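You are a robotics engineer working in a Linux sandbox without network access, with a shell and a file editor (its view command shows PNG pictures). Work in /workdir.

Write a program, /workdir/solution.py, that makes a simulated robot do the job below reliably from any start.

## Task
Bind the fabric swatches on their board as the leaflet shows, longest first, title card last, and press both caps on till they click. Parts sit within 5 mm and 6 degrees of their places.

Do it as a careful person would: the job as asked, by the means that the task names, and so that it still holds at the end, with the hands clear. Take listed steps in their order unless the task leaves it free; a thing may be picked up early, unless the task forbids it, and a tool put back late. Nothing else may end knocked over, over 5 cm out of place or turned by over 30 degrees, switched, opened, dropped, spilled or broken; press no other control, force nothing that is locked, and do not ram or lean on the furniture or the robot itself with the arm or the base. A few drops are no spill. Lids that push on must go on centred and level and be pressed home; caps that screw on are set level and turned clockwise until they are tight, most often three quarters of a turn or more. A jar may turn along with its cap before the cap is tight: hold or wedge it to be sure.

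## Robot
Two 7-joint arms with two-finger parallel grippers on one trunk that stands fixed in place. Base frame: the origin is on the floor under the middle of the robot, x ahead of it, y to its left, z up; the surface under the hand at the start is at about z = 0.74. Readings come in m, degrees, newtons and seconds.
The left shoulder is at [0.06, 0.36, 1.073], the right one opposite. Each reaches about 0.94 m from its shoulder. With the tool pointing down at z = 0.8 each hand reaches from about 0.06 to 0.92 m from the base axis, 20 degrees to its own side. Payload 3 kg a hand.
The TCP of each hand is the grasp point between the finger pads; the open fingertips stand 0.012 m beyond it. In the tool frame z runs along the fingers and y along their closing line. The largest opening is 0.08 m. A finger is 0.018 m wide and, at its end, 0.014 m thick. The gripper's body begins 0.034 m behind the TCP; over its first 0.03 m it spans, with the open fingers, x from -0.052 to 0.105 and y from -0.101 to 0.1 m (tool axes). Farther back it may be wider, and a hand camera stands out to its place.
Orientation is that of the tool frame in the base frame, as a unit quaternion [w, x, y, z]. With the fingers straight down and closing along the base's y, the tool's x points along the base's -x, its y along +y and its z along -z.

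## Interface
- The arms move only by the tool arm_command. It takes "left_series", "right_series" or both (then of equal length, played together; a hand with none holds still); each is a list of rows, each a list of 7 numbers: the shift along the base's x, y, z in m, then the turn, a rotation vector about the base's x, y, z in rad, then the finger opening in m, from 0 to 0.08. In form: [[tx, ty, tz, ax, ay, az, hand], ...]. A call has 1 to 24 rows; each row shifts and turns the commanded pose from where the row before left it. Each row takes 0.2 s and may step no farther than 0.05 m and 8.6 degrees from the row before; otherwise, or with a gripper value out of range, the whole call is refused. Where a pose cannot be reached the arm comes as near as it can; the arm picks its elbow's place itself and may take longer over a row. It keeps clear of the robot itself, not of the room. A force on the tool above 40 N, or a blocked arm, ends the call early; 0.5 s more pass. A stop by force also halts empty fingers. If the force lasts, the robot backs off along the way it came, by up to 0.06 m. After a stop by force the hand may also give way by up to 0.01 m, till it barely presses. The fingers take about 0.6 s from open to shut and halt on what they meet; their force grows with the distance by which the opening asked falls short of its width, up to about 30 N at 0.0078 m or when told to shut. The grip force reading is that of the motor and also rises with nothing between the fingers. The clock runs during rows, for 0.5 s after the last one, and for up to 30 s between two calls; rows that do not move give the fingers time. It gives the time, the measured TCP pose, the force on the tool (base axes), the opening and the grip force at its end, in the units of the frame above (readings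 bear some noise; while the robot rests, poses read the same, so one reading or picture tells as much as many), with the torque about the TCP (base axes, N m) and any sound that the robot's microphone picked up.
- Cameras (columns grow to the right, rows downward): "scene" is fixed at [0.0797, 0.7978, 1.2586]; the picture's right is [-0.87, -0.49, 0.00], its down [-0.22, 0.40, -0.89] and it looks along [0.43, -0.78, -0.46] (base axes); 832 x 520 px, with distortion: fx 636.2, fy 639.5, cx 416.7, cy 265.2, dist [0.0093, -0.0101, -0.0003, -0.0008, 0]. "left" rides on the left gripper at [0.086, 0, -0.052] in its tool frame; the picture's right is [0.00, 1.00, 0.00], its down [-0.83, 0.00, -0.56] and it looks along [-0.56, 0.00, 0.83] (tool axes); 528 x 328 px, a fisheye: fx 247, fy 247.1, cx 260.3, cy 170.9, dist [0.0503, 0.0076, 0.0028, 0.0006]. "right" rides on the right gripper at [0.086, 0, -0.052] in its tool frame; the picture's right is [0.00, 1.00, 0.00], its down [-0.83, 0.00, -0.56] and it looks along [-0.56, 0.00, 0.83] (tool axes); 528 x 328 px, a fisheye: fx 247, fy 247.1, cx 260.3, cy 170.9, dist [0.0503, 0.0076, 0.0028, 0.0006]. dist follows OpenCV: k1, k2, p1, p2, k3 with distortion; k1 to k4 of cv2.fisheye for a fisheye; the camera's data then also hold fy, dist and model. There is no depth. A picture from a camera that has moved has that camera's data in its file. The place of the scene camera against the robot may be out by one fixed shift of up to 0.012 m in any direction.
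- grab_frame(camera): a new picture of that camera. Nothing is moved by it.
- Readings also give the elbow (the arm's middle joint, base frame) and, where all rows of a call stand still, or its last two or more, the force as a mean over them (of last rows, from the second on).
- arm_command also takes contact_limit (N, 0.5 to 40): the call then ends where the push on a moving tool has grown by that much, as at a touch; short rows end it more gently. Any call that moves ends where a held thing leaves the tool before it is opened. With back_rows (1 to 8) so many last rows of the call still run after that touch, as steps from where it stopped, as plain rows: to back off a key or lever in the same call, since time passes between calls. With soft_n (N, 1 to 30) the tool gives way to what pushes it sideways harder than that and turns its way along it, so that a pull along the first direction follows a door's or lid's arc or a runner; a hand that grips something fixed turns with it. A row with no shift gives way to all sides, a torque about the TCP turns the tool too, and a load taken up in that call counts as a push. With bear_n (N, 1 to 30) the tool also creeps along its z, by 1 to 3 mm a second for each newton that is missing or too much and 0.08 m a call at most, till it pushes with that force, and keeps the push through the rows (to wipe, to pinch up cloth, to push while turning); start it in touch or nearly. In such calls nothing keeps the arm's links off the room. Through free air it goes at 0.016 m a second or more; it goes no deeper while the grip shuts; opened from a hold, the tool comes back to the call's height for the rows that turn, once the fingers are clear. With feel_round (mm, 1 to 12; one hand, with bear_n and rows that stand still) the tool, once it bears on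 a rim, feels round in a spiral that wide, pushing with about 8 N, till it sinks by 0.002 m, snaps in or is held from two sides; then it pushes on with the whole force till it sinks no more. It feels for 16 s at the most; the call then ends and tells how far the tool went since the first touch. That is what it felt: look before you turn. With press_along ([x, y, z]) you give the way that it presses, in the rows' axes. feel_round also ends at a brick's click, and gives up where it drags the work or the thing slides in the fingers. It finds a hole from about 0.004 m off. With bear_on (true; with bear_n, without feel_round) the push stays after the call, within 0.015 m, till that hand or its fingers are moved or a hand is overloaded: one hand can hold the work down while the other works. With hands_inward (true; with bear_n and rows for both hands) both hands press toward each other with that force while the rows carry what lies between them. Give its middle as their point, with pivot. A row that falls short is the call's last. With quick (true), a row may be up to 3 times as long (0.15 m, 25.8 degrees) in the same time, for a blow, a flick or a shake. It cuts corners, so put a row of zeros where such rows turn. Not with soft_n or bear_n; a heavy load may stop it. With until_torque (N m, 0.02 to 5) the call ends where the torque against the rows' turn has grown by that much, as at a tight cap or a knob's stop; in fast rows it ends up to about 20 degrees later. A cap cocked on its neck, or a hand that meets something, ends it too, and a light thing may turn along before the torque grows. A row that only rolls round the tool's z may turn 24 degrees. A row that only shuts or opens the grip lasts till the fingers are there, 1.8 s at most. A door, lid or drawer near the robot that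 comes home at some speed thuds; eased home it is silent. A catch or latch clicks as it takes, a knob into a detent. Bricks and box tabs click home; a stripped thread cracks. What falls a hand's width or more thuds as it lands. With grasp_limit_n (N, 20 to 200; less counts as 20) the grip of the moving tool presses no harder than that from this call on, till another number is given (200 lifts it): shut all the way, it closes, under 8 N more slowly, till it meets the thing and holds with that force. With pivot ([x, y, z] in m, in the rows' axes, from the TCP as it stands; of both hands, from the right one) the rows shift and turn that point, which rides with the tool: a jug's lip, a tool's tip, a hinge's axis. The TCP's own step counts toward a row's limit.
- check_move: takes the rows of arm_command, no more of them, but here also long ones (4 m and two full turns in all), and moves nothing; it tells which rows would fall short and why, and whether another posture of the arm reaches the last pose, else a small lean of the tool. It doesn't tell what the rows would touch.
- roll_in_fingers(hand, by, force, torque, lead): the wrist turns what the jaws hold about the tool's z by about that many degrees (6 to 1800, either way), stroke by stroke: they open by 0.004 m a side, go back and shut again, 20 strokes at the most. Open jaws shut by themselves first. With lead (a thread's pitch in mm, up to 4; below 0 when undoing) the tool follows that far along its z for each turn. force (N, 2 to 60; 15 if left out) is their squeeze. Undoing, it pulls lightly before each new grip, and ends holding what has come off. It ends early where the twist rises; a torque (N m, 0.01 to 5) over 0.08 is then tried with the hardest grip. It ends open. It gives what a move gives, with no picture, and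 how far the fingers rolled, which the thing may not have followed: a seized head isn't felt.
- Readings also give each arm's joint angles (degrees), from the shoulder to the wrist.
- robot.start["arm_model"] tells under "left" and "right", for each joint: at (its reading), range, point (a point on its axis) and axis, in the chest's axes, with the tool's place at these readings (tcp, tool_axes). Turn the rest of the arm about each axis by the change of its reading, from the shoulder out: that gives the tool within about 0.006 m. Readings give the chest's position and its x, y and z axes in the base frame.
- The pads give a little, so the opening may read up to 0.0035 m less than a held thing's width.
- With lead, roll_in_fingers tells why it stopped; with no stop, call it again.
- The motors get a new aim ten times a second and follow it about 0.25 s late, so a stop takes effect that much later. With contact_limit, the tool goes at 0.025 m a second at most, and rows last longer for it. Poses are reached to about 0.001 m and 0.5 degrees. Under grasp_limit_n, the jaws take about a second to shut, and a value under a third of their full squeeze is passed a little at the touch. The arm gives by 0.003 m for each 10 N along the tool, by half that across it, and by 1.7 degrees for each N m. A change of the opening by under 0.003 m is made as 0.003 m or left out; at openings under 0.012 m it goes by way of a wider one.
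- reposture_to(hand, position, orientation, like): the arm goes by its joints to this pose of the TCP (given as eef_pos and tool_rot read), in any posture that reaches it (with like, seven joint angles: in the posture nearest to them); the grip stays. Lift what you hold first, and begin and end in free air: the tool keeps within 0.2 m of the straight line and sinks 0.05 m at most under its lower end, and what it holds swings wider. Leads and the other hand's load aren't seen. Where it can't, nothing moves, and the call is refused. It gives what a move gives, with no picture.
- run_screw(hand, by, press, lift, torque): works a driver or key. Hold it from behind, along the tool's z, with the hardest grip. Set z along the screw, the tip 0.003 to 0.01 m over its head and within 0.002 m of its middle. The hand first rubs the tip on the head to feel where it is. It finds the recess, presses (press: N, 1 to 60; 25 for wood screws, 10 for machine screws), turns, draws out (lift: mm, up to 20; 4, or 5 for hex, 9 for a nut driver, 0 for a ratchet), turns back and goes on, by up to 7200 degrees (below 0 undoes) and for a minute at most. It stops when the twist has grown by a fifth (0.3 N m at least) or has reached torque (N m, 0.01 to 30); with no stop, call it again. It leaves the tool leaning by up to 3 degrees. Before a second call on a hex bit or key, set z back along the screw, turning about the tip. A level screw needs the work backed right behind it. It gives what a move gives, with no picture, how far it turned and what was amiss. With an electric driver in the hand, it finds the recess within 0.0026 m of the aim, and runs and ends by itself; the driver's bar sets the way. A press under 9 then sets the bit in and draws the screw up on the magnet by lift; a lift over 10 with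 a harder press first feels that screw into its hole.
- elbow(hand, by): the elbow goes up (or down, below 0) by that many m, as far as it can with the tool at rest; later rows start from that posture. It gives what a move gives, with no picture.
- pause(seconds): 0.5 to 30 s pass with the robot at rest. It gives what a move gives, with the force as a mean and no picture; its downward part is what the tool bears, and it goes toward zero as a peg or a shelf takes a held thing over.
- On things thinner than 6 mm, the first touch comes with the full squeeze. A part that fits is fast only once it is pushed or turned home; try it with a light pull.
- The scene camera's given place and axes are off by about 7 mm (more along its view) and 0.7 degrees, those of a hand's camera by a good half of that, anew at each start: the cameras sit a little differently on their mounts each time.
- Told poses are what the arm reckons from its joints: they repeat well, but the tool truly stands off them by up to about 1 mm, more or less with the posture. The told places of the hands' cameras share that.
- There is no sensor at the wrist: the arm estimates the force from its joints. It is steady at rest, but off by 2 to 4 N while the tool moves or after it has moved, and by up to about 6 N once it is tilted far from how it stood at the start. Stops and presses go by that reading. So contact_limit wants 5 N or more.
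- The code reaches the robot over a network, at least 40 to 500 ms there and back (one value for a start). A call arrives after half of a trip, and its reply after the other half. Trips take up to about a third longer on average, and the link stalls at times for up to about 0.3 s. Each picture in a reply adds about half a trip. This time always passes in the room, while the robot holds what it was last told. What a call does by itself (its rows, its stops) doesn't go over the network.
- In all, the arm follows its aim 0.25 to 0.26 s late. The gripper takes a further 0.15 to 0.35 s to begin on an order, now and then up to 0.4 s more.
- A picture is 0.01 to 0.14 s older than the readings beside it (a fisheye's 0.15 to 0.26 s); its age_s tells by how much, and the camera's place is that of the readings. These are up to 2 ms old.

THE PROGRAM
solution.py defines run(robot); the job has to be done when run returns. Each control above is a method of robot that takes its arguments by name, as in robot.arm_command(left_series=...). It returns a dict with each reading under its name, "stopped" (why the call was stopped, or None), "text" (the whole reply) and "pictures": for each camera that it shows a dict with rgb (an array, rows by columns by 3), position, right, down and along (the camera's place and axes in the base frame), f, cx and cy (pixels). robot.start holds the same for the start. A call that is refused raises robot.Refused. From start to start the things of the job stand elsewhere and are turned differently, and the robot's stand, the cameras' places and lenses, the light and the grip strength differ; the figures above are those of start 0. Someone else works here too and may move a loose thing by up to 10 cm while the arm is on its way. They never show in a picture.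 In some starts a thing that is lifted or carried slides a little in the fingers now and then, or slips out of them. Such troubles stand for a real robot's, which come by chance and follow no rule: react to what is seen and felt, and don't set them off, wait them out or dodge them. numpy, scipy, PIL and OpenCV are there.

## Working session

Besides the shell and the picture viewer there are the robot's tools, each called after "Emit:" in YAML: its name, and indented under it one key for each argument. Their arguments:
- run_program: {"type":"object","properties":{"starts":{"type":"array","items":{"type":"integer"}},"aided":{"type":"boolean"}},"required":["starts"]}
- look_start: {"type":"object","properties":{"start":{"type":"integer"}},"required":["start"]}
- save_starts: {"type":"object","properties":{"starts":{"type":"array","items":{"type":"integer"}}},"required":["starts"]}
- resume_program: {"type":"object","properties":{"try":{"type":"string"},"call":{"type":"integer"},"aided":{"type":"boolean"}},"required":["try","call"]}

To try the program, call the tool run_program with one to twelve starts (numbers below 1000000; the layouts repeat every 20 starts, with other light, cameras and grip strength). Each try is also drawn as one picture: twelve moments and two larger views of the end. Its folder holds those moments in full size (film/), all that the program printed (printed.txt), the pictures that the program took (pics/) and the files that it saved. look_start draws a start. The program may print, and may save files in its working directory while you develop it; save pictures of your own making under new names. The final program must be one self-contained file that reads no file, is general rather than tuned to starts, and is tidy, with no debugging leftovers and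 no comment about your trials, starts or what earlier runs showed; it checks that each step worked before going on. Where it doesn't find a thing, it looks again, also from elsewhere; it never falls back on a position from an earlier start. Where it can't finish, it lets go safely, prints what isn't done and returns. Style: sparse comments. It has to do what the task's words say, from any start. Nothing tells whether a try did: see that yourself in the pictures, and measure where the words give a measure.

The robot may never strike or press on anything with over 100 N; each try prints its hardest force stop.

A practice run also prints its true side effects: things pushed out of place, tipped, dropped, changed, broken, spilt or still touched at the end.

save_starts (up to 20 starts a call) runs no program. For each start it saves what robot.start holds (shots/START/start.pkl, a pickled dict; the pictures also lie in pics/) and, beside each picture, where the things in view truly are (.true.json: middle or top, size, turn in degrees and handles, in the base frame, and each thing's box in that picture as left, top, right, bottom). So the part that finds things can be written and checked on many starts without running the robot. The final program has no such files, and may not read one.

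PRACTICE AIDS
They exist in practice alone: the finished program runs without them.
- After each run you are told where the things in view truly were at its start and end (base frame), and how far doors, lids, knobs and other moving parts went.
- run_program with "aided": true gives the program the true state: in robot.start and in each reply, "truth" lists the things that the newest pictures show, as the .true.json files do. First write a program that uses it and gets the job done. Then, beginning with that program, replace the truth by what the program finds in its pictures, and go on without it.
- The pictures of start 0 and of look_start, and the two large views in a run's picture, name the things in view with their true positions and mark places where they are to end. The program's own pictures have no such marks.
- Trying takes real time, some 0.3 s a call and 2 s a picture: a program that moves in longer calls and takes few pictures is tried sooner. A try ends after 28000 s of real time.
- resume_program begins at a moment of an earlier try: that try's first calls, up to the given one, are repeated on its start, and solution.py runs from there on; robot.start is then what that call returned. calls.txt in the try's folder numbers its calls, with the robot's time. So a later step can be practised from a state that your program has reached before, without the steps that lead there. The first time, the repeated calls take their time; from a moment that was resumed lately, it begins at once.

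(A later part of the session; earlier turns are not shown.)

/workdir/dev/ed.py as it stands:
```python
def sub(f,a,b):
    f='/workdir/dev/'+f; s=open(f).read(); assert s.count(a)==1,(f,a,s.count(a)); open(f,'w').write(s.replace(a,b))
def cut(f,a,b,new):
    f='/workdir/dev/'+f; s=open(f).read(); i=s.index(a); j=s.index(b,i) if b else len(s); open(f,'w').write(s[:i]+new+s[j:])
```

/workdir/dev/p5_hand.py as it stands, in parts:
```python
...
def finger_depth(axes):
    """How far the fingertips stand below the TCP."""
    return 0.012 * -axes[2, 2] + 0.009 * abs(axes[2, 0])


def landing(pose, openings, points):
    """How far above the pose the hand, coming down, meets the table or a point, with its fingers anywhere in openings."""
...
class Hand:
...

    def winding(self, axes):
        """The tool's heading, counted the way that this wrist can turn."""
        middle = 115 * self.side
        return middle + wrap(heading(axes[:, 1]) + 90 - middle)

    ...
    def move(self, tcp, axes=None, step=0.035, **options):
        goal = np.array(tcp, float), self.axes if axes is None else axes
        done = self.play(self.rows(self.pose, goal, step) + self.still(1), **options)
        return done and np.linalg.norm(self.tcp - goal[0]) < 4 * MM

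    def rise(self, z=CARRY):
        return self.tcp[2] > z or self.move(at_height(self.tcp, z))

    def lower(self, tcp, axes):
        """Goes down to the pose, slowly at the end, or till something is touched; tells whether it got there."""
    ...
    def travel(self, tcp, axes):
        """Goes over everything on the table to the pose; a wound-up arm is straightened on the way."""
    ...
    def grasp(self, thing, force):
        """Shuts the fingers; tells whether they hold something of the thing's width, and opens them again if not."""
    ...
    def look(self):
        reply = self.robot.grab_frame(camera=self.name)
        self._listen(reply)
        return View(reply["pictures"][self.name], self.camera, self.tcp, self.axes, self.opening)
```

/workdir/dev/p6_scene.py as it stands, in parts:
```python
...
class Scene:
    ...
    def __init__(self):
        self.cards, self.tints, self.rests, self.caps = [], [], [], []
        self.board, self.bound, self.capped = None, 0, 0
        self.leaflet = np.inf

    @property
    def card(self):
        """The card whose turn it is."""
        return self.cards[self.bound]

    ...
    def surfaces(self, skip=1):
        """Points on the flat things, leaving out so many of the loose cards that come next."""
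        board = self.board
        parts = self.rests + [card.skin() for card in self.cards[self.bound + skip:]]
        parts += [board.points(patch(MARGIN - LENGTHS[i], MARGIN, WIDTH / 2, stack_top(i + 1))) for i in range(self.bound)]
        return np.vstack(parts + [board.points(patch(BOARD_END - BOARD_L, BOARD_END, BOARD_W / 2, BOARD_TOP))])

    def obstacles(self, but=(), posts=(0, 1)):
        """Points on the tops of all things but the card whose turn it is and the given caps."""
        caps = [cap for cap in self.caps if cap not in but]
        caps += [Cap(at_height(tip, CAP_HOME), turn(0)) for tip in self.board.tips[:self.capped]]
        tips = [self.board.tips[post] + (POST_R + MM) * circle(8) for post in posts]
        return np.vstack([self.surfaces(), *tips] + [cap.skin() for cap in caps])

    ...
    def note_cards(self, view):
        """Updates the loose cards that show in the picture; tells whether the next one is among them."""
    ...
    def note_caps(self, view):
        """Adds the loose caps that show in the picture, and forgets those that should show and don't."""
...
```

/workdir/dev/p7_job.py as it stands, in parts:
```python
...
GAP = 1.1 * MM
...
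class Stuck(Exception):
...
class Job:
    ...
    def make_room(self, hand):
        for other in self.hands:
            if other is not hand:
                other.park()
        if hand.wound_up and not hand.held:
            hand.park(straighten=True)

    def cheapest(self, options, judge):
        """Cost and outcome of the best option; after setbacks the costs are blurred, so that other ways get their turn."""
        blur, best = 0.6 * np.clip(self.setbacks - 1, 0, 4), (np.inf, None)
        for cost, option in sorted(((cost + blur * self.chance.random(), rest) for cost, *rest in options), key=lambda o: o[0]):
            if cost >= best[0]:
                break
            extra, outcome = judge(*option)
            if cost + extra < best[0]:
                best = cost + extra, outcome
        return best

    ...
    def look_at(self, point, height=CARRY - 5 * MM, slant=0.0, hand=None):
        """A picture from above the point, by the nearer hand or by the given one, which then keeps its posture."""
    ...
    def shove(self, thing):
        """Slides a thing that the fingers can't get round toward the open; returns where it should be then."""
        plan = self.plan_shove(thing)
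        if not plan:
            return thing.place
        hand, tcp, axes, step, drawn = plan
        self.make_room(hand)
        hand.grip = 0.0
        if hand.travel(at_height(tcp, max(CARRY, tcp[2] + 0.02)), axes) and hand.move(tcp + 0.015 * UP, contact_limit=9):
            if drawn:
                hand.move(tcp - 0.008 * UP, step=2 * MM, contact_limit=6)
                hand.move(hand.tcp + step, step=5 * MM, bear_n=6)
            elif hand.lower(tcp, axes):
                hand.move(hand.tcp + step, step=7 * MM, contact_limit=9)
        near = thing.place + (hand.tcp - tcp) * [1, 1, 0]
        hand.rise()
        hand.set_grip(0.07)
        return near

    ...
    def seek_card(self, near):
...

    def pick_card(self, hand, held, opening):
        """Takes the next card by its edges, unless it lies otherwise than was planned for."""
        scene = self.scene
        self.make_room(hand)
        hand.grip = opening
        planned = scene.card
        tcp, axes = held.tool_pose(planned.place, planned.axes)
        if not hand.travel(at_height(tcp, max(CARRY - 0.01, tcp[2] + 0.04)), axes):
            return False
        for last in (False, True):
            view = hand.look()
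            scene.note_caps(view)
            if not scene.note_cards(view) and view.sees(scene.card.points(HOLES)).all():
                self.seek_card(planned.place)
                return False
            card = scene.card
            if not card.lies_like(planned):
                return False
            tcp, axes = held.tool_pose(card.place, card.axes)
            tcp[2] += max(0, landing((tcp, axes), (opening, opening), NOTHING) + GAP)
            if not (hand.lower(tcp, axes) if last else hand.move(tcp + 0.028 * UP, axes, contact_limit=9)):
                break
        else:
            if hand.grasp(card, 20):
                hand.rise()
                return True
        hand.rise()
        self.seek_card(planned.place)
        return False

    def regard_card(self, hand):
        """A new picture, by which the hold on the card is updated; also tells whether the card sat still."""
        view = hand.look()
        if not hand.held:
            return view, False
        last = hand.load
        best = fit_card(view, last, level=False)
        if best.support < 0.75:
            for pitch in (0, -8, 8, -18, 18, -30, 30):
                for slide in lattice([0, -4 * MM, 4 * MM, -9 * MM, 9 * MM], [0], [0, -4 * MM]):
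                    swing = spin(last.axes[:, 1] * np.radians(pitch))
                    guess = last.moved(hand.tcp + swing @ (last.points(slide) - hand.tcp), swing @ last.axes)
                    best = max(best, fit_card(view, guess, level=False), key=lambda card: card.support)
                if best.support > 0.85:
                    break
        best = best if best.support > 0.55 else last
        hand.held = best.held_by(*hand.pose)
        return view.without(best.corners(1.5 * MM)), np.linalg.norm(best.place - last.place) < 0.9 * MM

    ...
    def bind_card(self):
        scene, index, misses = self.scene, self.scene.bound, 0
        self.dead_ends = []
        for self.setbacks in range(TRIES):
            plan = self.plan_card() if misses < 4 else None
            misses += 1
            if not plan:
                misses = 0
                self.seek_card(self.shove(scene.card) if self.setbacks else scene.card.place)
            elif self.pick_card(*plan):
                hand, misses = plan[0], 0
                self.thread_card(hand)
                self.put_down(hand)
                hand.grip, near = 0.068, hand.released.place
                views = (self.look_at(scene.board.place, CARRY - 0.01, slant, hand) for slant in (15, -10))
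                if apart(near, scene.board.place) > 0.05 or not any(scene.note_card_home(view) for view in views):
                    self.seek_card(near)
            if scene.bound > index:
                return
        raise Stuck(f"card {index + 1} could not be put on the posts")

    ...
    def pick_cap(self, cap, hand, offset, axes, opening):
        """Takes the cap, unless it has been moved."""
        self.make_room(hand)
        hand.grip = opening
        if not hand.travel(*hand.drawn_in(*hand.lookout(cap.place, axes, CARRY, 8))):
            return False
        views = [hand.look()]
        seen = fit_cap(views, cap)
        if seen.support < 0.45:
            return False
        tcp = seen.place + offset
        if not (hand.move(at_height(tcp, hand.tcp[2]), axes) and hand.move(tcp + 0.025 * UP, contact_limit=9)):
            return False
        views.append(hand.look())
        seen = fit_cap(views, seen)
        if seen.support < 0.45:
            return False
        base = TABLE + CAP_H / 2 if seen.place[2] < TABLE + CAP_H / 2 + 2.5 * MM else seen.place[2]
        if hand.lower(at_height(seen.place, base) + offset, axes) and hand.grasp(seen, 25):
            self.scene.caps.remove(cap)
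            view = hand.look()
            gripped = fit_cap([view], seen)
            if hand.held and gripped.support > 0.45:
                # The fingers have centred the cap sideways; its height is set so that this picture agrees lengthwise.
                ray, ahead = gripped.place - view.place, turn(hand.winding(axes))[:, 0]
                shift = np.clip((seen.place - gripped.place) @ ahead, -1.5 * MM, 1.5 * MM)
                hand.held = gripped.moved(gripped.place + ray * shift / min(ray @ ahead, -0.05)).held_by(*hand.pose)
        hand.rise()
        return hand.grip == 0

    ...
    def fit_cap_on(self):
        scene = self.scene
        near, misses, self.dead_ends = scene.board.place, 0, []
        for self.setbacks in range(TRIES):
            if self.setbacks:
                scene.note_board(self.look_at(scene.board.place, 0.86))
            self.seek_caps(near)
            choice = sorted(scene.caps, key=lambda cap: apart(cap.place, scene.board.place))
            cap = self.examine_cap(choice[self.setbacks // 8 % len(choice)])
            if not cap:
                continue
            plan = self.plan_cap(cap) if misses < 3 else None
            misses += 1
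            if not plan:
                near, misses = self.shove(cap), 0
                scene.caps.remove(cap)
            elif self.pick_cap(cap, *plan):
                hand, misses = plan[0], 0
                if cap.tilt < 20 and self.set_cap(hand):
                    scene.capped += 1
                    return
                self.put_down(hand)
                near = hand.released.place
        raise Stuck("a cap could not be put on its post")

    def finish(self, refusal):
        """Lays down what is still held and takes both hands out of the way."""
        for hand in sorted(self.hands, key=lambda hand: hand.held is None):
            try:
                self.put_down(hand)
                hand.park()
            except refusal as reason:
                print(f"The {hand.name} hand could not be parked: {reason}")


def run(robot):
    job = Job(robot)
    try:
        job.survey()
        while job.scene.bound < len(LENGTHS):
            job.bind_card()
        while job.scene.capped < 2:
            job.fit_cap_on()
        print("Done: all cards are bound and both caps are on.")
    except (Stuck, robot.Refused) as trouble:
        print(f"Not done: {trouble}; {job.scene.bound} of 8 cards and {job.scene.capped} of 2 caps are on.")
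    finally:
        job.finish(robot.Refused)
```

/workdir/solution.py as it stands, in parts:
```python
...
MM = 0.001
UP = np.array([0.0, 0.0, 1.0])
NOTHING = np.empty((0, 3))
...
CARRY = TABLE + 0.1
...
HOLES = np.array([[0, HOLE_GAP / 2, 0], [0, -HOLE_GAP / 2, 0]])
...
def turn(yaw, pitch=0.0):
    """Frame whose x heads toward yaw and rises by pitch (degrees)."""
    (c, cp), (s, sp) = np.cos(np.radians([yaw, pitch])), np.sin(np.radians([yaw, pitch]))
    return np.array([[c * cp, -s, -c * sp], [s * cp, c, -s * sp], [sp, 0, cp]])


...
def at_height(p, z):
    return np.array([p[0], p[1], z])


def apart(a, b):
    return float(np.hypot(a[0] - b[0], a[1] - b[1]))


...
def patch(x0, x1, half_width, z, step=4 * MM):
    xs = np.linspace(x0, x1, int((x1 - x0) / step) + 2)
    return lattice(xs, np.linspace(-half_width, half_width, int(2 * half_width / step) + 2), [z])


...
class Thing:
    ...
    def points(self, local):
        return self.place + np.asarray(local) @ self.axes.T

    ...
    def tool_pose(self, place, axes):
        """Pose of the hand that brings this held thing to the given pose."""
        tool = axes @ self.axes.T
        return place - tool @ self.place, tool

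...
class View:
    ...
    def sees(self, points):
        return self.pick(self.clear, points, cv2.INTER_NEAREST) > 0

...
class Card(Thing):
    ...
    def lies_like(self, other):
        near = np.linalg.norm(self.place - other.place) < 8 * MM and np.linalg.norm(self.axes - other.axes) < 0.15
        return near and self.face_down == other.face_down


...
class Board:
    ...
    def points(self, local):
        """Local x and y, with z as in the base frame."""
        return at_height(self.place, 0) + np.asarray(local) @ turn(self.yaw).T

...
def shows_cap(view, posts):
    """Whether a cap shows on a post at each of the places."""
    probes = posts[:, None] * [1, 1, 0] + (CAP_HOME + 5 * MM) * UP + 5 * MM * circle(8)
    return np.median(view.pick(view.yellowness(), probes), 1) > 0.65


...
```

```bash
cd /workdir/dev && cat > /tmp/e1.py <<'EOF'
import sys; sys.path.insert(0,'/workdir/dev')
from ed import *
sub('p5_hand.py','''    def winding(self, axes):
''','''    def soles(self):
        """Points on level patches right under the fingertips."""
        level = patch(-0.018, 0.018, 0.006, -finger_depth(self.axes)) @ turn(self.winding(self.axes)).T
        aside = (self.opening / 2 + 0.007) * self.axes[:, 1]
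        return self.tcp + np.vstack([level + aside, level - aside])

    def winding(self, axes):
''')
sub('p6_scene.py','''        self.leaflet = np.inf
''','''        self.leaflet, self.felt = np.inf, NOTHING
''')
sub('p6_scene.py','np.vstack([self.surfaces(), *tips]','np.vstack([self.surfaces(), self.felt, *tips]')
sub('p7_job.py','''    def cheapest(self''','''    def descend(self, hand, tcp, axes):
        """Lowers the empty hand and tells whether it got there; what it meets instead counts as an obstacle."""
        there = hand.lower(tcp, axes)
        if hand.stopped and not there:
            self.scene.felt = np.vstack([self.scene.felt, hand.soles()])
        return there

    def cheapest(self''')
sub('p7_job.py','''            elif hand.lower(tcp, axes):
                hand.move(hand.tcp + step, step=7 * MM, contact_limit=9)
        near = thing.place + (hand.tcp - tcp) * [1, 1, 0]
''','''            elif self.descend(hand, tcp, axes):
                hand.move(hand.tcp + step, step=7 * MM, contact_limit=9)
        near = thing.place + (hand.tcp - tcp) * [1, 1, 0]
        if apart(near, thing.place) > 0.01:
            self.scene.felt = NOTHING
''')
cut('p7_job.py','    def pick_card(self','    def regard_card','''    def pick_card(self, hand, held, opening):
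        """Takes the next card by its edges, unless it lies otherwise than was planned for."""
        scene, planned = self.scene, self.scene.card
        self.make_room(hand)
        hand.grip = opening
        tcp, axes = held.tool_pose(planned.place, planned.axes)
        if not hand.travel(at_height(tcp, max(CARRY - 0.01, tcp[2] + 0.04)), axes):
            return False
        for close in (False, True):
            view = hand.look()
            scene.note_caps(view)
            if not scene.note_cards(view) and view.sees(scene.card.points(HOLES)).all():
                break
            if not scene.card.lies_like(planned):
                return False
            tcp, axes = held.tool_pose(scene.card.place, scene.card.axes)
            tcp[2] += max(0, landing((tcp, axes), (opening, opening), NOTHING) + GAP)
            if not close and not hand.move(tcp + 0.028 * UP, axes, contact_limit=9):
                break
            if close and self.descend(hand, tcp, axes) and hand.grasp(scene.card, 20):
                scene.felt = NOTHING
                hand.rise()
                return True
        hand.rise()
        self.seek_card(planned.place)
        return False

''')
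sub('p7_job.py','''        self.dead_ends = []
''','''        self.dead_ends, scene.felt = [], NOTHING
''')
sub('p7_job.py','''        near, misses, self.dead_ends = scene.board.place, 0, []
''','''        near, misses = scene.board.place, 0
        self.dead_ends, scene.felt = [], NOTHING
''')
sub('p7_job.py','''        if hand.lower(at_height(seen.place, base) + offset, axes) and hand.grasp(seen, 25):
            self.scene.caps.remove(cap)
''','''        if self.descend(hand, at_height(seen.place, base) + offset, axes) and hand.grasp(seen, 25):
            self.scene.caps.remove(cap)
            self.scene.felt = NOTHING
''')
sub('p7_job.py','''    def finish(self, refusal):''','''    def inspect_caps(self):
        board = self.scene.board
        if not any(shows_cap(self.look_at(board.place, 0.86, slant), board.tips).all() for slant in (0, 15, -10)):
            raise Stuck("the caps clicked, but they don't both show on the posts")

    def finish(self, refusal):''')
sub('p7_job.py','''            job.fit_cap_on()
''','''            job.fit_cap_on()
        job.inspect_caps()
''')
EOF
python /tmp/e1.py && ./mk.sh dbg.py inject.py && python -c "import ast;ast.parse(open('/workdir/solution.py').read())" && awk 'length>120' p*.py | wc -l
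```

```text
49
```

Emit:
run_program:
  starts: [69,3,81,85]
  aided: true

```text
start 69: the program ran to its end; ended at 1193 s after 632 calls; force stops 0; side effects: none; picture: runs/032_start69/film.png
truly, at the start (base frame, m): swatch board middle [0.718, 0.018, 0.771], turned -91.0 degrees; fabric swatch middle [0.671, -0.168, 0.753], turned -89.0 degrees; fabric swatch middle [0.673, 0.326, 0.753], turned -74.0 degrees; fabric swatch middle [0.722, 0.159, 0.753], turned -74.0 degrees; fabric swatch middle [0.672, -0.342, 0.753], turned -89.0 degrees; fabric swatch middle [0.648, 0.41, 0.753], turned -74.0 degrees; fabric swatch middle [0.67, -0.081, 0.753], turned -89.0 degrees; fabric swatch middle [0.697, 0.243, 0.753], turned -74.0 degrees; title card middle [0.672, -0.255, 0.753], turned -89.0 degrees; brass cap middle [0.812, -0.086, 0.748], turned 92.0 degrees; brass cap middle [0.542, -0.152, 0.748], turned 167.0 degrees; card rest middle [0.685, 0.285, 0.745], turned -74.0 degrees; card rest middle [0.671, -0.211, 0.745], turned -89.0 degrees; swatch leaflet middle [0.945, 0.011, 0.873], turned -92.0 degrees
truly, at the end (base frame, m): swatch board middle [0.725, 0.038, 0.771], turned -93.0 degrees; fabric swatch middle [0.721, 0.037, 0.754], turned -93.0 degrees; fabric swatch middle [0.729, 0.036, 0.759], turned -93.0 degrees; fabric swatch middle [0.736, 0.038, 0.764], turned -94.0 degrees; fabric swatch middle [0.743, 0.037, 0.769], turned -94.0 degrees; fabric swatch middle [0.751, 0.037, 0.774], turned -94.0 degrees; fabric swatch middle [0.759, 0.036, 0.779], turned -94.0 degrees; fabric swatch middle [0.766, 0.035, 0.784], turned -94.0 degrees; title card middle [0.773, 0.035, 0.789], turned -94.0 degrees; brass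 cap middle [0.793, 0.05, 0.8], turned -168.0 degrees; brass cap middle [0.791, 0.018, 0.8], turned 103.0 degrees; card rest middle [0.686, 0.281, 0.745], turned -74.0 degrees; card rest middle [0.671, -0.211, 0.745], turned -89.0 degrees; folded bib middle [0.55, -0.78, 0.748], turned 3.0 degrees; mitten pack middle [0.69, -0.78, 0.748], turned -4.0 degrees
Done: all cards are bound and both caps are on.

start 3: the program ran to its end; ended at 1451 s after 711 calls; force stops 0; side effects: none; picture: runs/032_start3/film.png
truly, at the start (base frame, m): swatch board middle [0.624, -0.007, 0.771], turned -76.0 degrees; fabric swatch middle [0.636, -0.214, 0.753], turned -89.0 degrees; fabric swatch middle [0.605, 0.275, 0.753], turned -96.0 degrees; fabric swatch middle [0.586, 0.102, 0.753], turned -96.0 degrees; fabric swatch middle [0.64, -0.388, 0.753], turned -89.0 degrees; fabric swatch middle [0.614, 0.362, 0.753], turned -96.0 degrees; fabric swatch middle [0.634, -0.127, 0.753], turned -89.0 degrees; fabric swatch middle [0.595, 0.189, 0.753], turned -96.0 degrees; title card middle [0.638, -0.301, 0.753], turned -89.0 degrees; brass cap middle [0.436, 0.235, 0.748], turned -121.0 degrees; brass cap middle [0.494, -0.28, 0.748], turned 31.0 degrees; card rest middle [0.637, -0.258, 0.745], turned -89.0 degrees; card rest middle [0.6, 0.232, 0.745], turned -96.0 degrees
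truly, at the end (base frame, m): swatch board middle [0.623, -0.002, 0.771], turned -77.0 degrees; fabric swatch middle [0.62, -0.002, 0.754], turned -77.0 degrees; fabric swatch middle [0.627, -0.002, 0.759], turned -77.0 degrees; fabric swatch middle [0.635, 0.0, 0.764], turned -77.0 degrees; fabric swatch middle [0.642, 0.003, 0.769], turned -77.0 degrees; fabric swatch middle [0.649, 0.004, 0.774], turned -77.0 degrees; fabric swatch middle [0.657, 0.006, 0.779], turned -77.0 degrees; fabric swatch middle [0.663, 0.008, 0.784], turned -77.0 degrees; title card middle [0.67, 0.009, 0.789], turned -77.0 degrees; brass cap middle [0.685, 0.029, 0.8], turned -6.0 degrees; brass cap middle [0.692, -0.002, 0.8], turned 39.0 degrees; card rest middle [0.633, -0.245, 0.745], turned -81.0 degrees; card rest middle [0.601, 0.235, 0.745], turned -96.0 degrees; mitten pack middle [0.59, -0.78, 0.748], turned -4.0 degrees; folded bib middle [0.45, -0.78, 0.748], turned 3.0 degrees; swatch leaflet middle [0.861, -0.111, 0.873], turned -96.0 degrees
Done: all cards are bound and both caps are on.

start 81: the program ran to its end; ended at 1692 s after 867 calls; force stops 1, the hardest at 40 N; side effects: none; picture: runs/032_start81/film.png
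truly, at the start (base frame, m): swatch board middle [0.678, 0.0, 0.771], turned -90.0 degrees; fabric swatch middle [0.58, -0.214, 0.753], turned -79.0 degrees; fabric swatch middle [0.591, 0.302, 0.753], turned -102.0 degrees; fabric swatch middle [0.554, 0.132, 0.753], turned -102.0 degrees; fabric swatch middle [0.614, -0.384, 0.753], turned -79.0 degrees; fabric swatch middle [0.609, 0.387, 0.753], turned -102.0 degrees; fabric swatch middle [0.563, -0.128, 0.753], turned -79.0 degrees; fabric swatch middle [0.572, 0.217, 0.753], turned -102.0 degrees; title card middle [0.597, -0.299, 0.753], turned -79.0 degrees; brass cap middle [0.514, -0.043, 0.748], turned -96.0 degrees; brass cap middle [0.537, -0.001, 0.748], turned -144.0 degrees; card rest middle [0.589, -0.256, 0.745], turned -79.0 degrees; card rest middle [0.582, 0.26, 0.745], turned -102.0 degrees; swatch leaflet middle [0.925, -0.029, 0.873], turned -81.0 degrees
truly, at the end (base frame, m): swatch board middle [0.686, -0.003, 0.771], turned -88.0 degrees; fabric swatch middle [0.682, -0.001, 0.754], turned -89.0 degrees; fabric swatch middle [0.69, -0.002, 0.759], turned -89.0 degrees; fabric swatch middle [0.697, -0.001, 0.764], turned -89.0 degrees; fabric swatch middle [0.705, 0.0, 0.769], turned -90.0 degrees; fabric swatch middle [0.712, 0.0, 0.774], turned -90.0 degrees; fabric swatch middle [0.719, 0.0, 0.779], turned -89.0 degrees; fabric swatch middle [0.728, 0.0, 0.784], turned -89.0 degrees; title card middle [0.735, 0.0, 0.789], turned -89.0 degrees; brass cap middle [0.753, 0.016, 0.8], turned -7.0 degrees; brass cap middle [0.754, -0.016, 0.8], turned -123.0 degrees; card rest middle [0.582, 0.26, 0.745], turned -102.0 degrees; card rest middle [0.589, -0.256, 0.745], turned -79.0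 degrees; mitten pack middle [0.64, -0.78, 0.748], turned -4.0 degrees; folded bib middle [0.5, -0.78, 0.748], turned 3.0 degrees
Done: all cards are bound and both caps are on.

start 85: the program ran to its end; ended at 912 s after 513 calls; force stops 0; side effects: none; picture: runs/032_start85/film.png
truly, at the start (base frame, m): swatch board middle [0.657, 0.012, 0.771], turned -91.0 degrees; fabric swatch middle [0.657, -0.194, 0.753], turned -85.0 degrees; fabric swatch middle [0.699, 0.298, 0.753], turned -91.0 degrees; fabric swatch middle [0.694, 0.124, 0.753], turned -91.0 degrees; fabric swatch middle [0.674, -0.367, 0.753], turned -85.0 degrees; fabric swatch middle [0.701, 0.385, 0.753], turned -91.0 degrees; fabric swatch middle [0.649, -0.107, 0.753], turned -85.0 degrees; fabric swatch middle [0.697, 0.211, 0.753], turned -91.0 degrees; title card middle [0.665, -0.281, 0.753], turned -85.0 degrees; brass cap middle [0.562, 0.25, 0.748], turned -3.0 degrees; brass cap middle [0.504, -0.073, 0.748], turned -156.0 degrees; card rest middle [0.661, -0.237, 0.745], turned -85.0 degrees; card rest middle [0.698, 0.255, 0.745], turned -91.0 degrees; swatch leaflet middle [0.93, -0.101, 0.873], turned -84.0 degrees
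truly, at the end (base frame, m): swatch board middle [0.658, 0.014, 0.771], turned -90.0 degrees; fabric swatch middle [0.654, 0.014, 0.754], turned -90.0 degrees; fabric swatch middle [0.661, 0.015, 0.759], turned -90.0 degrees; fabric swatch middle [0.669, 0.015, 0.764], turned -90.0 degrees; fabric swatch middle [0.677, 0.014, 0.769], turned -90.0 degrees; fabric swatch middle [0.684, 0.014, 0.774], turned -90.0 degrees; fabric swatch middle [0.692, 0.015, 0.779], turned -90.0 degrees; fabric swatch middle [0.699, 0.014, 0.784], turned -89.0 degrees; title card middle [0.707, 0.014, 0.789], turned -90.0 degrees; brass cap middle [0.725, -0.002, 0.8], turned -42.0 degrees; brass cap middle [0.725, 0.03, 0.8], turned -127.0 degrees; card rest middle [0.661, -0.237, 0.745], turned -85.0 degrees; card rest middle [0.697, 0.254, 0.745], turned -91.0 degrees; mitten pack middle [0.64, -0.78, 0.748], turned -4.0 degrees; folded bib middle [0.5, -0.78, 0.748], turned 3.0 degrees
Done: all cards are bound and both caps are on.
```

```bash
cd /workdir && python dev/rep.py 032; for s in 69 3 81 85; do echo == $s; grep -n -E "PLAN_CARD 0|SHOVE|STOP|INJECT" runs/032_start$s/log.txt | cut -c1-175 | head -${N:-22}; done; grep -n -B6 -A3 "40 N\|overload\|above" runs/032_start81/log.txt | cut -c1-200 | head -40
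```

```text
032_start3 Done: all cards are bound and both caps are on. inj=10 homeF=32 seekC=20 shove=8 touch9=4 pickF=3 held=4 put=6 str=3 oor=2 setF=3 capmiss=4
     END [('card rest', np.float64(0.014), 8.0)] caps [(0.8, 0), (0.8, 0)] board moved 5
032_start69 Done: all cards are bound and both caps are on. inj=9 homeF=18 seekC=12 pickF=2 held=4 put=9 touch9=1 setF=2 shove=1
     END cards ok caps [(0.8, 0), (0.8, 0)] board moved 21
032_start81 Done: all cards are bound and both caps are on. inj=10 homeF=40 seekC=19 shove=13 put=8 held=1 40N=1 touch9=1 slip=2 touch7=1 setF=2 capF=3
     END cards ok caps [(0.8, 0), (0.8, 0)] board moved 9
032_start85 Done: all cards are bound and both caps are on. inj=7 homeF=20 seekC=12 put=4 held=2 shove=2 touch9=1 pickF=1 str=1 oor=1 capF=1
     END cards ok caps [(0.8, 0), (0.8, 0)] board moved 2
== 69
52:PLAN_CARD 0 right pos [-35.0, -0.0, 2.0] lean 20.0 roll 0.0 yaw -0.0 op 0.072 at [742.0, -165.8, 756.0] yaw 1 pitch 0 roll 0 sup 0.00 | err [-0.0, 1.2, 0.5] true tilt 0
63:INJECTED DROP
84:PLAN_CARD 0 right pos [-140.0, -0.0, 2.0] lean 12.0 roll -5.0 yaw 0.0 op 0.072 at [748.5, -44.1, 754.1] yaw -1 pitch -4 roll -16 sup 0.94 | err [0.5, 1.8, 4.2] true tilt 19
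102:PLAN_CARD 0 left pos [-140.0, -0.0, 6.9] lean 27.0 roll 0.0 yaw 0.0 op 0.072 at [749.2, -28.2, 750.6] yaw -2 pitch 0 roll 0 sup 0.83 | err [0.3, -0.4, 0.1] true tilt 12
128:PLAN_CARD 0 left pos [-49.0, -0.0, 8.7] lean 4.0 roll 0.0 yaw 0.0 op 0.067 at [556.7, 12.6, 745.0] yaw -11 pitch 0 roll 0 sup 1.00 | err [0.1, 0.5, 0.5] true tilt 0
158:INJECTED FLIP
162:  play l 7 {'contact_limit': 9} -> [0.6549, 0.322, 0.7636] hd 196 ln 47 F [0.2, 0.7, -1.6] op 0.072 t 216.2 STOP the force on the tool changed by as much as w  
253:INJECTED DROP
317:INJECTED DROP
396:INJECTED DROP
508:INJECTED FLIP
641:INJECTED DROP
662:  play l 13 {'contact_limit': 6} -> [0.6071, 0.0469, 0.7692] hd 220 ln -0 F [-1.6, 0.3, 0.2] op 0.0003 t 852.8 STOP the force on the tool changed by as much as w  
666:SHOVE [0.5768 0.0214 0.749 ]
707:  play l 6 {'contact_limit': 14} -> [0.7903, 0.0481, 0.8073] hd -33 ln 14 F [0.7, -0.1, 0.4] op 0.0162 t 911.3 STOP the force on the tool changed by as much as w ['heard: 
735:INJECTED DROP
770:INJECTED DROP
876:  play l 6 {'contact_limit': 14} -> [0.7917, 0.0175, 0.8083] hd -45 ln 14 F [-0.1, 0.1, -1.7] op 0.0159 t 1183.6 STOP the force on the tool changed by as much as w ['heard
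== 3
52:PLAN_CARD 0 right pos [-35.0, 0.0, 2.0] lean 12.0 roll 0.0 yaw -0.0 op 0.072 at [707.7, -212.9, 756.0] yaw 1 pitch 0 roll 0 sup 0.00 | err [0.8, -0.4, 0.5] true tilt 0
63:INJECTED DROP
76:PLAN_CARD 0 None at [675.8, -75.8, 751.8] yaw 7 pitch -0 roll -16 sup 1.00 | err [0.4, -0.7, -1.4] true tilt 18
79:  play r 13 {'contact_limit': 6} -> [0.6038, -0.0696, 0.7639] hd -83 ln -0 F [-0.3, -1.1, 0.9] op 0.0 t 105.7 STOP the force on the tool changed by as much as w  
83:SHOVE [ 0.5467 -0.0909  0.7518]
92:PLAN_CARD 0 right pos [-49.0, -0.4, 3.9] lean 3.9 roll -9.9 yaw -0.0 op 0.072 at [571.3, -82.8, 750.1] yaw 9 pitch -0 roll -11 sup 0.98 | err [1.2, -0.2, 0.1] true tilt 12
97:  play r 7 {'contact_limit': 9} -> [0.5227, -0.0906, 0.764] hd 9 ln 4 F [-0.7, 0.8, 1.0] op 0.0703 t 136.0 STOP the force on the tool changed by as much as w  
108:PLAN_CARD 0 right pos [-82.0, -0.3, 3.3] lean 3.9 roll -9.9 yaw 0.0 op 0.072 at [570.6, -82.6, 750.1] yaw 9 pitch -1 roll -11 sup 0.98 | err [0.5, -0.1, 0.8] true tilt 12
113:  play r 7 {'contact_limit': 9} -> [0.49, -0.0955, 0.7588] hd 9 ln 3 F [-0.8, -0.1, 0.4] op 0.0703 t 157.8 STOP the force on the tool changed by as much as w  
124:PLAN_CARD 0 right pos [-120.0, -0.2, 2.8] lean -3.9 roll -9.9 yaw 0.0 op 0.072 at [570.7, -83.2, 750.2] yaw 9 pitch -1 roll -11 sup 0.99 | err [0.5, -0.2, 1.1] true tilt 1
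149:PLAN_CARD 0 left pos [-35.0, -0.0, 2.0] lean 20.0 roll 0.0 yaw 0.0 op 0.072 at [518.7, -140.1, 756.0] yaw 10 pitch 0 roll 0 sup 0.94 | err [0.8, -0.4, 4.5] true tilt 4
154:PLAN_CARD 0 right pos [-41.7, 0.0, 3.7] lean -4.0 roll 0.0 yaw -0.0 op 0.072 at [517.3, -139.3, 756.9] yaw 10 pitch 9 roll 0 sup 0.98 | err [0.6, 0.6, -5.5] true tilt 4
199:INJECTED DROP
249:INJECTED FLIP
253:  play l 7 {'contact_limit': 9} -> [0.5742, 0.1024, 0.7636] hd 174 ln 47 F [-1.3, 1.4, 3.3] op 0.0723 t 316.4 STOP the force on the tool changed by as much as w  
336:INJECTED FLIP
341:  play r 7 {'contact_limit': 9} -> [0.6215, -0.3907, 0.7641] hd 1 ln 47 F [0.3, -3.6, 3.4] op 0.0634 t 464.7 STOP the force on the tool changed by as much as w  
472:INJECTED DROP
535:INJECTED DROP
568:SHOVE [0.6443 0.0532 0.7384]
578:SHOVE [0.6486 0.0572 0.7328]
594:SHOVE [0.7149 0.0717 0.7551]
== 81
52:PLAN_CARD 0 right pos [-35.0, 0.0, 2.0] lean 12.0 roll 0.0 yaw 0.0 op 0.072 at [650.6, -199.9, 756.0] yaw 11 pitch 0 roll 0 sup 0.00 | err [1.0, 0.2, 0.5] true tilt 0
63:INJECTED DROP
76:PLAN_CARD 0 left pos [-29.0, -0.0, 2.3] lean 27.0 roll 0.0 yaw 0.0 op 0.072 at [663.4, -158.9, 756.0] yaw 12 pitch 0 roll 0 sup 0.99 | err [0.9, 0.5, -2.5] true tilt 5
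132:INJECTED DROP
201:INJECTED DROP
271:INJECTED DROP
301:SHOVE [ 0.7518 -0.0642  0.745 ]
317:SHOVE [ 0.7729 -0.0636  0.745 ]
329:  play r 13 {'contact_limit': 6} -> [0.7177, -0.0632, 0.7573] hd -180 ln 0 F [-1.1, -1.3, -0.5] op 0.0 t 382.5 STOP the force on the tool changed by as much as w  
333:SHOVE [ 0.7674 -0.1016  0.745 ]
372:INJECTED FLIP
464:INJECTED DROP
529:SHOVE [ 0.6864 -0.047   0.7358]
573:SHOVE [ 0.7254 -0.0924  0.7628]
586:  play r 13 {'contact_limit': 6} -> [0.6555, -0.0764, 0.7637] hd -45 ln -0 F [-0.4, -1.8, -0.1] op 0.0 t 733.6 STOP the force on the tool changed by as much as w  
590:SHOVE [ 0.708  -0.082   0.7499]
607:SHOVE [ 0.7262 -0.0672  0.7495]
624:SHOVE [ 0.7473 -0.0673  0.745 ]
637:  play r 5 {'contact_limit': 9} -> [0.6681, -0.0681, 0.7525] hd -179 ln 0 F [-0.7, -0.9, -1.4] op 0.0 t 832.4 STOP the force on the tool passed its limit at 40   
640:SHOVE [ 0.7651 -0.0659  0.745 ]
652:  play r 13 {'contact_limit': 6} -> [0.7253, -0.0672, 0.7575] hd -179 ln -0 F [-0.6, 0.5, 0.0] op 0.0 t 864.0 STOP the force on the tool changed by as much as w  
656:SHOVE [ 0.7589 -0.0852  0.745 ]
== 85
52:PLAN_CARD 0 right pos [-35.0, -0.0, 2.0] lean 12.0 roll 0.0 yaw 0.0 op 0.072 at [728.2, -187.2, 756.0] yaw 6 pitch 0 roll 0 sup 0.00 | err [0.5, -0.2, 0.5] true tilt 0
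67:INJECTED DROP
89:PLAN_CARD 0 right pos [-58.0, -0.0, 9.3] lean 27.0 roll 0.0 yaw 0.0 op 0.072 at [709.2, 10.6, 757.0] yaw -1 pitch 0 roll 0 sup 0.99 | err [0.3, 0.1, 0.5] true tilt 0
138:INJECTED DROP
207:INJECTED DROP
309:INJECTED DROP
364:INJECTED FLIP
458:INJECTED DROP
478:SHOVE [0.6185 0.1662 0.7515]
492:  play l 7 {'contact_limit': 9} -> [0.631, 0.1695, 0.7627] hd -0 ln 4 F [1.3, 2.2, 0.1] op 0.0732 t 569.0 STOP the force on the tool changed by as much as w  
506:  play l 13 {'contact_limit': 6} -> [0.6396, 0.1702, 0.7573] hd 179 ln 0 F [-0.3, 1.2, 0.0] op 0.0 t 590.6 STOP the force on the tool changed by as much as w  
510:SHOVE [0.5757 0.1717 0.745 ]
556:INJECTED FLIP
673:  play r 6 {'contact_limit': 14} -> [0.7253, 0.03, 0.807] hd 30 ln 5 F [-2.1, 1.0, 0.9] op 0.0155 t 835.7 STOP the force on the tool changed by as much as w ['heard: snap'
730:  play l 6 {'contact_limit': 14} -> [0.7262, -0.003, 0.8059] hd -39 ln 5 F [-0.8, 1.1, -0.9] op 0.0164 t 903.1 STOP the force on the tool changed by as much as w ['heard: 
```

```bash
cd /workdir/dev && for f in p*.py; do awk -v f=$f 'length>120{print f":"NR": "$0}' $f; done; grep -c '"""' p*.py; python -m pyflakes --version 2>&1 | head -1
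```

```text
p2_view.py:50:         places = [np.array([view.hit(pixels, ON_REST).mean(0) for view, pixels, _ in group]) for group in self.sightings]
p3_cards.py:59:         usable = view.sees(card.points(probes[:, ::10, 1])).all(1) & ~(outline & (facing * THICK > 0.5 * MM * eye[:, 2]))
p3_cards.py:64:         drift = np.r_[(card.place - first[0]) @ card.axes, Rotation.from_matrix(first[1].T @ card.axes).as_rotvec()][free]
p3_cards.py:69:             x = np.linalg.lstsq(np.vstack([jacobian * w[:, None], prior]), np.r_[shift * w, -prior @ drift], rcond=None)[0]
p3_cards.py:115:     return float(np.mean(like[30:58][near]) * max(ramp(usual, 0.03, 0.1), ramp(vivid, 0.1, 0.4) * (0.5 if woody else 1)))
p3_cards.py:134:     """Whether the title card shows no lettering, or a swatch only its bare backing; if that is hidden, what was known."""
p3_cards.py:159:                for roll, pitch in ((0, 0), (0, 12), (0, -12), (0, 26), (0, -26), (16, 0), (-16, 0), (16, 16), (-16, 16))]
p3_cards.py:188:         if len(header) < 0.65 * len(plain) or np.log(header[:, 1] + 10).std() > 0.3 or chroma(header).std(0).max() > 0.07:
p4_brass.py:37:         x = np.linalg.lstsq(np.vstack([jacobian * w[:, None], np.diag([*prior, 1])]), np.r_[shift * w, 0, 0, 0, 0], rcond=None)[0]
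p4_brass.py:70:         return [np.vstack([at_height(tip, z) + (POST_R + MM) * circle(8) for z in (floor, POST_TOP + MM)]) for tip in self.tips]
p4_brass.py:135:     """The board with that many cards on it and perhaps a cap on its left post, or None; its known place needs less proof."""
p4_brass.py:168:     """Evenly spaced points on the cap's outline, in the plane through its middle that faces the camera, and their normals."""
p4_brass.py:190:     cap.support = float(np.sum(weight * np.exp(-0.5 * (miss / max(0.3 * MM, 0.6 * grain)) ** 2)) / max(shown, 25 * len(views)))
p4_brass.py:197:     inner, outer = ramp(view.pick(view.yellowness(), np.array([points - 1.2 * MM * normals, points + 1.2 * MM * normals])), 0.4, 0.9)
p5_hand.py:23:     """How far back from the tool's z the camera sees the points: its picture begins at -4 degrees, the fingers at 48."""
p5_hand.py:34:     """How far above the pose the hand, coming down, meets the table or a point, with its fingers anywhere in openings."""
p5_hand.py:114:             spare += [0.719 - stretch, (roll + 32) * 3 * MM, (295 - roll) * 3 * MM, max(bend + 6, 1) * 3 * MM, 3 * gap + 6 * MM]
p5_hand.py:124:         """The pose at that height from which the camera looks back at the point, by slant from straight down if it can."""
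p5_hand.py:140:         return [[*(q - p), *Rotation.from_matrix(b @ a.T).as_rotvec(), self.grip] for (p, a), (q, b) in zip(poses, poses[1:])]
p5_hand.py:175:         inward, enough, shares = turn(heading(self.shoulder - tcp))[:, 0], min(self.slack(start, goal), 0.012), [0.3, 0.6, 0.99]
p5_hand.py:177:                    key=lambda via: min(enough, self.slack(*self.between(start, via, shares), *self.between(goal, via, shares))))
p6_scene.py:27:         parts += [board.points(patch(MARGIN - LENGTHS[i], MARGIN, WIDTH / 2, stack_top(i + 1))) for i in range(self.bound)]
p6_scene.py:38:         """Straight slides of a thing, each with its cost and that of the way on to a place with room for the fingers."""
p6_scene.py:60:             hits = [np.sum((thing.gaps(fixed - step) < 0) & ((fixed - step) @ up > underside + 2.5 * MM)) for step in steps]
p6_scene.py:91:             moved = apart(view.hit(view.project(card.place), old.place[2]), old.place) > 8 * MM or abs(wrap(card.yaw - old.yaw)) > 8
p6_scene.py:101:         return read_fabric(view, card) > least and np.argmin([np.linalg.norm(card.tint - t) for t in self.tints]) == self.bound
p6_scene.py:135:             if cap.support > 0.45 and cap.place[0] < self.leaflet + 0.05 and all(apart(cap.place, p) > 1.4 * CAP_R for p in taken):
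p6_scene.py:162:         near = [g for g in groups if apart(g[0].place, card.place) < 0.02 and np.linalg.norm(g[0].tint - card.tint) < 0.25]
p7_job.py:35:         """Cost and outcome of the best option; after setbacks the costs are blurred, so that other ways get their turn."""
p7_job.py:37:         for cost, option in sorted(((cost + blur * self.chance.random(), rest) for cost, *rest in options), key=lambda o: o[0]):
p7_job.py:74:                 own = [self.overview(hand, x, y * hand.side) for x, y in ((0.46, 0.1), (0.46, 0.34), (0.64, 0.32), (0.63, 0.08))]
p7_job.py:121:             spots += sorted(lattice([0.43, 0.61, 0.79], [-0.42, -0.25, -0.08, 0.09, 0.26, 0.43]), key=lambda spot: apart(spot, near))
p7_job.py:123:             yield self.look_at(np.array([np.clip(spot[0], 0.42, self.scene.leaflet - 0.04), spot[1], ON_REST]), 0.89, hand=hand)
p7_job.py:158:             cost += abs(wrap(lying.yaw - aim)) / 60 * isinstance(held, Card) + 6 * ramp(-lying.gaps(around).min(), -0.04, 0)
p7_job.py:163:         options = [(apart(spot, hand.tcp) / 0.3 + apart(spot, MID_TABLE) / 0.3 + abs(yaw - hand.winding(hand.axes)) / 400, spot, yaw)
p7_job.py:188:             cost = strain(hand.slack(*[(at_height(tcp + share * step, z), axes) for share in (0, 1) for z in (ON_REST, CARRY)]))
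p7_job.py:202:             options += [(cost + extra + abs(lean) / 15 - hand.side * thing.place[1], hand, posture(yaw + flip, lean), step, drawn)
p7_job.py:215:         if hand.travel(at_height(tcp, max(CARRY, tcp[2] + 0.02)), axes) and hand.move(tcp + 0.015 * UP, contact_limit=9):
p7_job.py:245:         spots = [[-back, 0, POST_TOP + THICK + 0.02], [0, 0, POST_TOP + THICK + 3 * MM], [0, 0, stack_top(scene.bound + 1) + MM]]
p7_job.py:260:         """The hand, the hold and the opening for the next card; a hold that doesn't suit the board is the last choice."""
p7_job.py:286:         backs = [back * MM for back in (35, 29, 42, 49, 58, 68, 82, 100, 120, 140, 15, 0) if back * MM < card.length - 0.021]
p7_job.py:362:             if hand.held and hand.load.place[2] < POST_TOP + 1.5 * MM and rim_match(view, scene.board, scene.bound) > -0.2:
p7_job.py:436:         cost, axes = self.cheapest([(abs(roll - 30) / 300, posture(bearing + roll * hand.side, lean)) for roll in range(-30, 300, 10)], judge)
p7_job.py:442:         return sorted(((tcp + aside * axes[:, 1] * [1, 1, 0], axes) for aside in (0.04, -0.04)), key=lambda pose: -min(hand.slack(pose), 0.04))
p7_job.py:445:         """The hand, its pose and its opening for the cap; an overturned one is taken so that leaning the hand rights it."""
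p7_job.py:452:             return (cost + lift / MM, (hand, tcp + lift * UP - cap.place, axes, opening)) if lift < 4.5 * MM else (np.inf, None)
p7_job.py:467:                                + abs(hand.side * (hand.winding(posture(yaw, 0)) - heading(cap.place - hand.shoulder)) - 30) / 300,
p7_job.py:469:                               for cost, hand, yaw, lean in ways for tight, opening in ((0, 0.034), (1, 0.024))], judge)[1]
p7_job.py:533:             aim = scene.board.tips[scene.capped] + (CAP_H / 2 + 3 * MM) * UP + turn(hand.winding(axes)) @ guesses[misses]
p1_head.py:5
p2_view.py:9
p3_cards.py:10
p4_brass.py:17
p5_hand.py:16
p6_scene.py:13
p7_job.py:25
python3.13: No module named pyflakes
```

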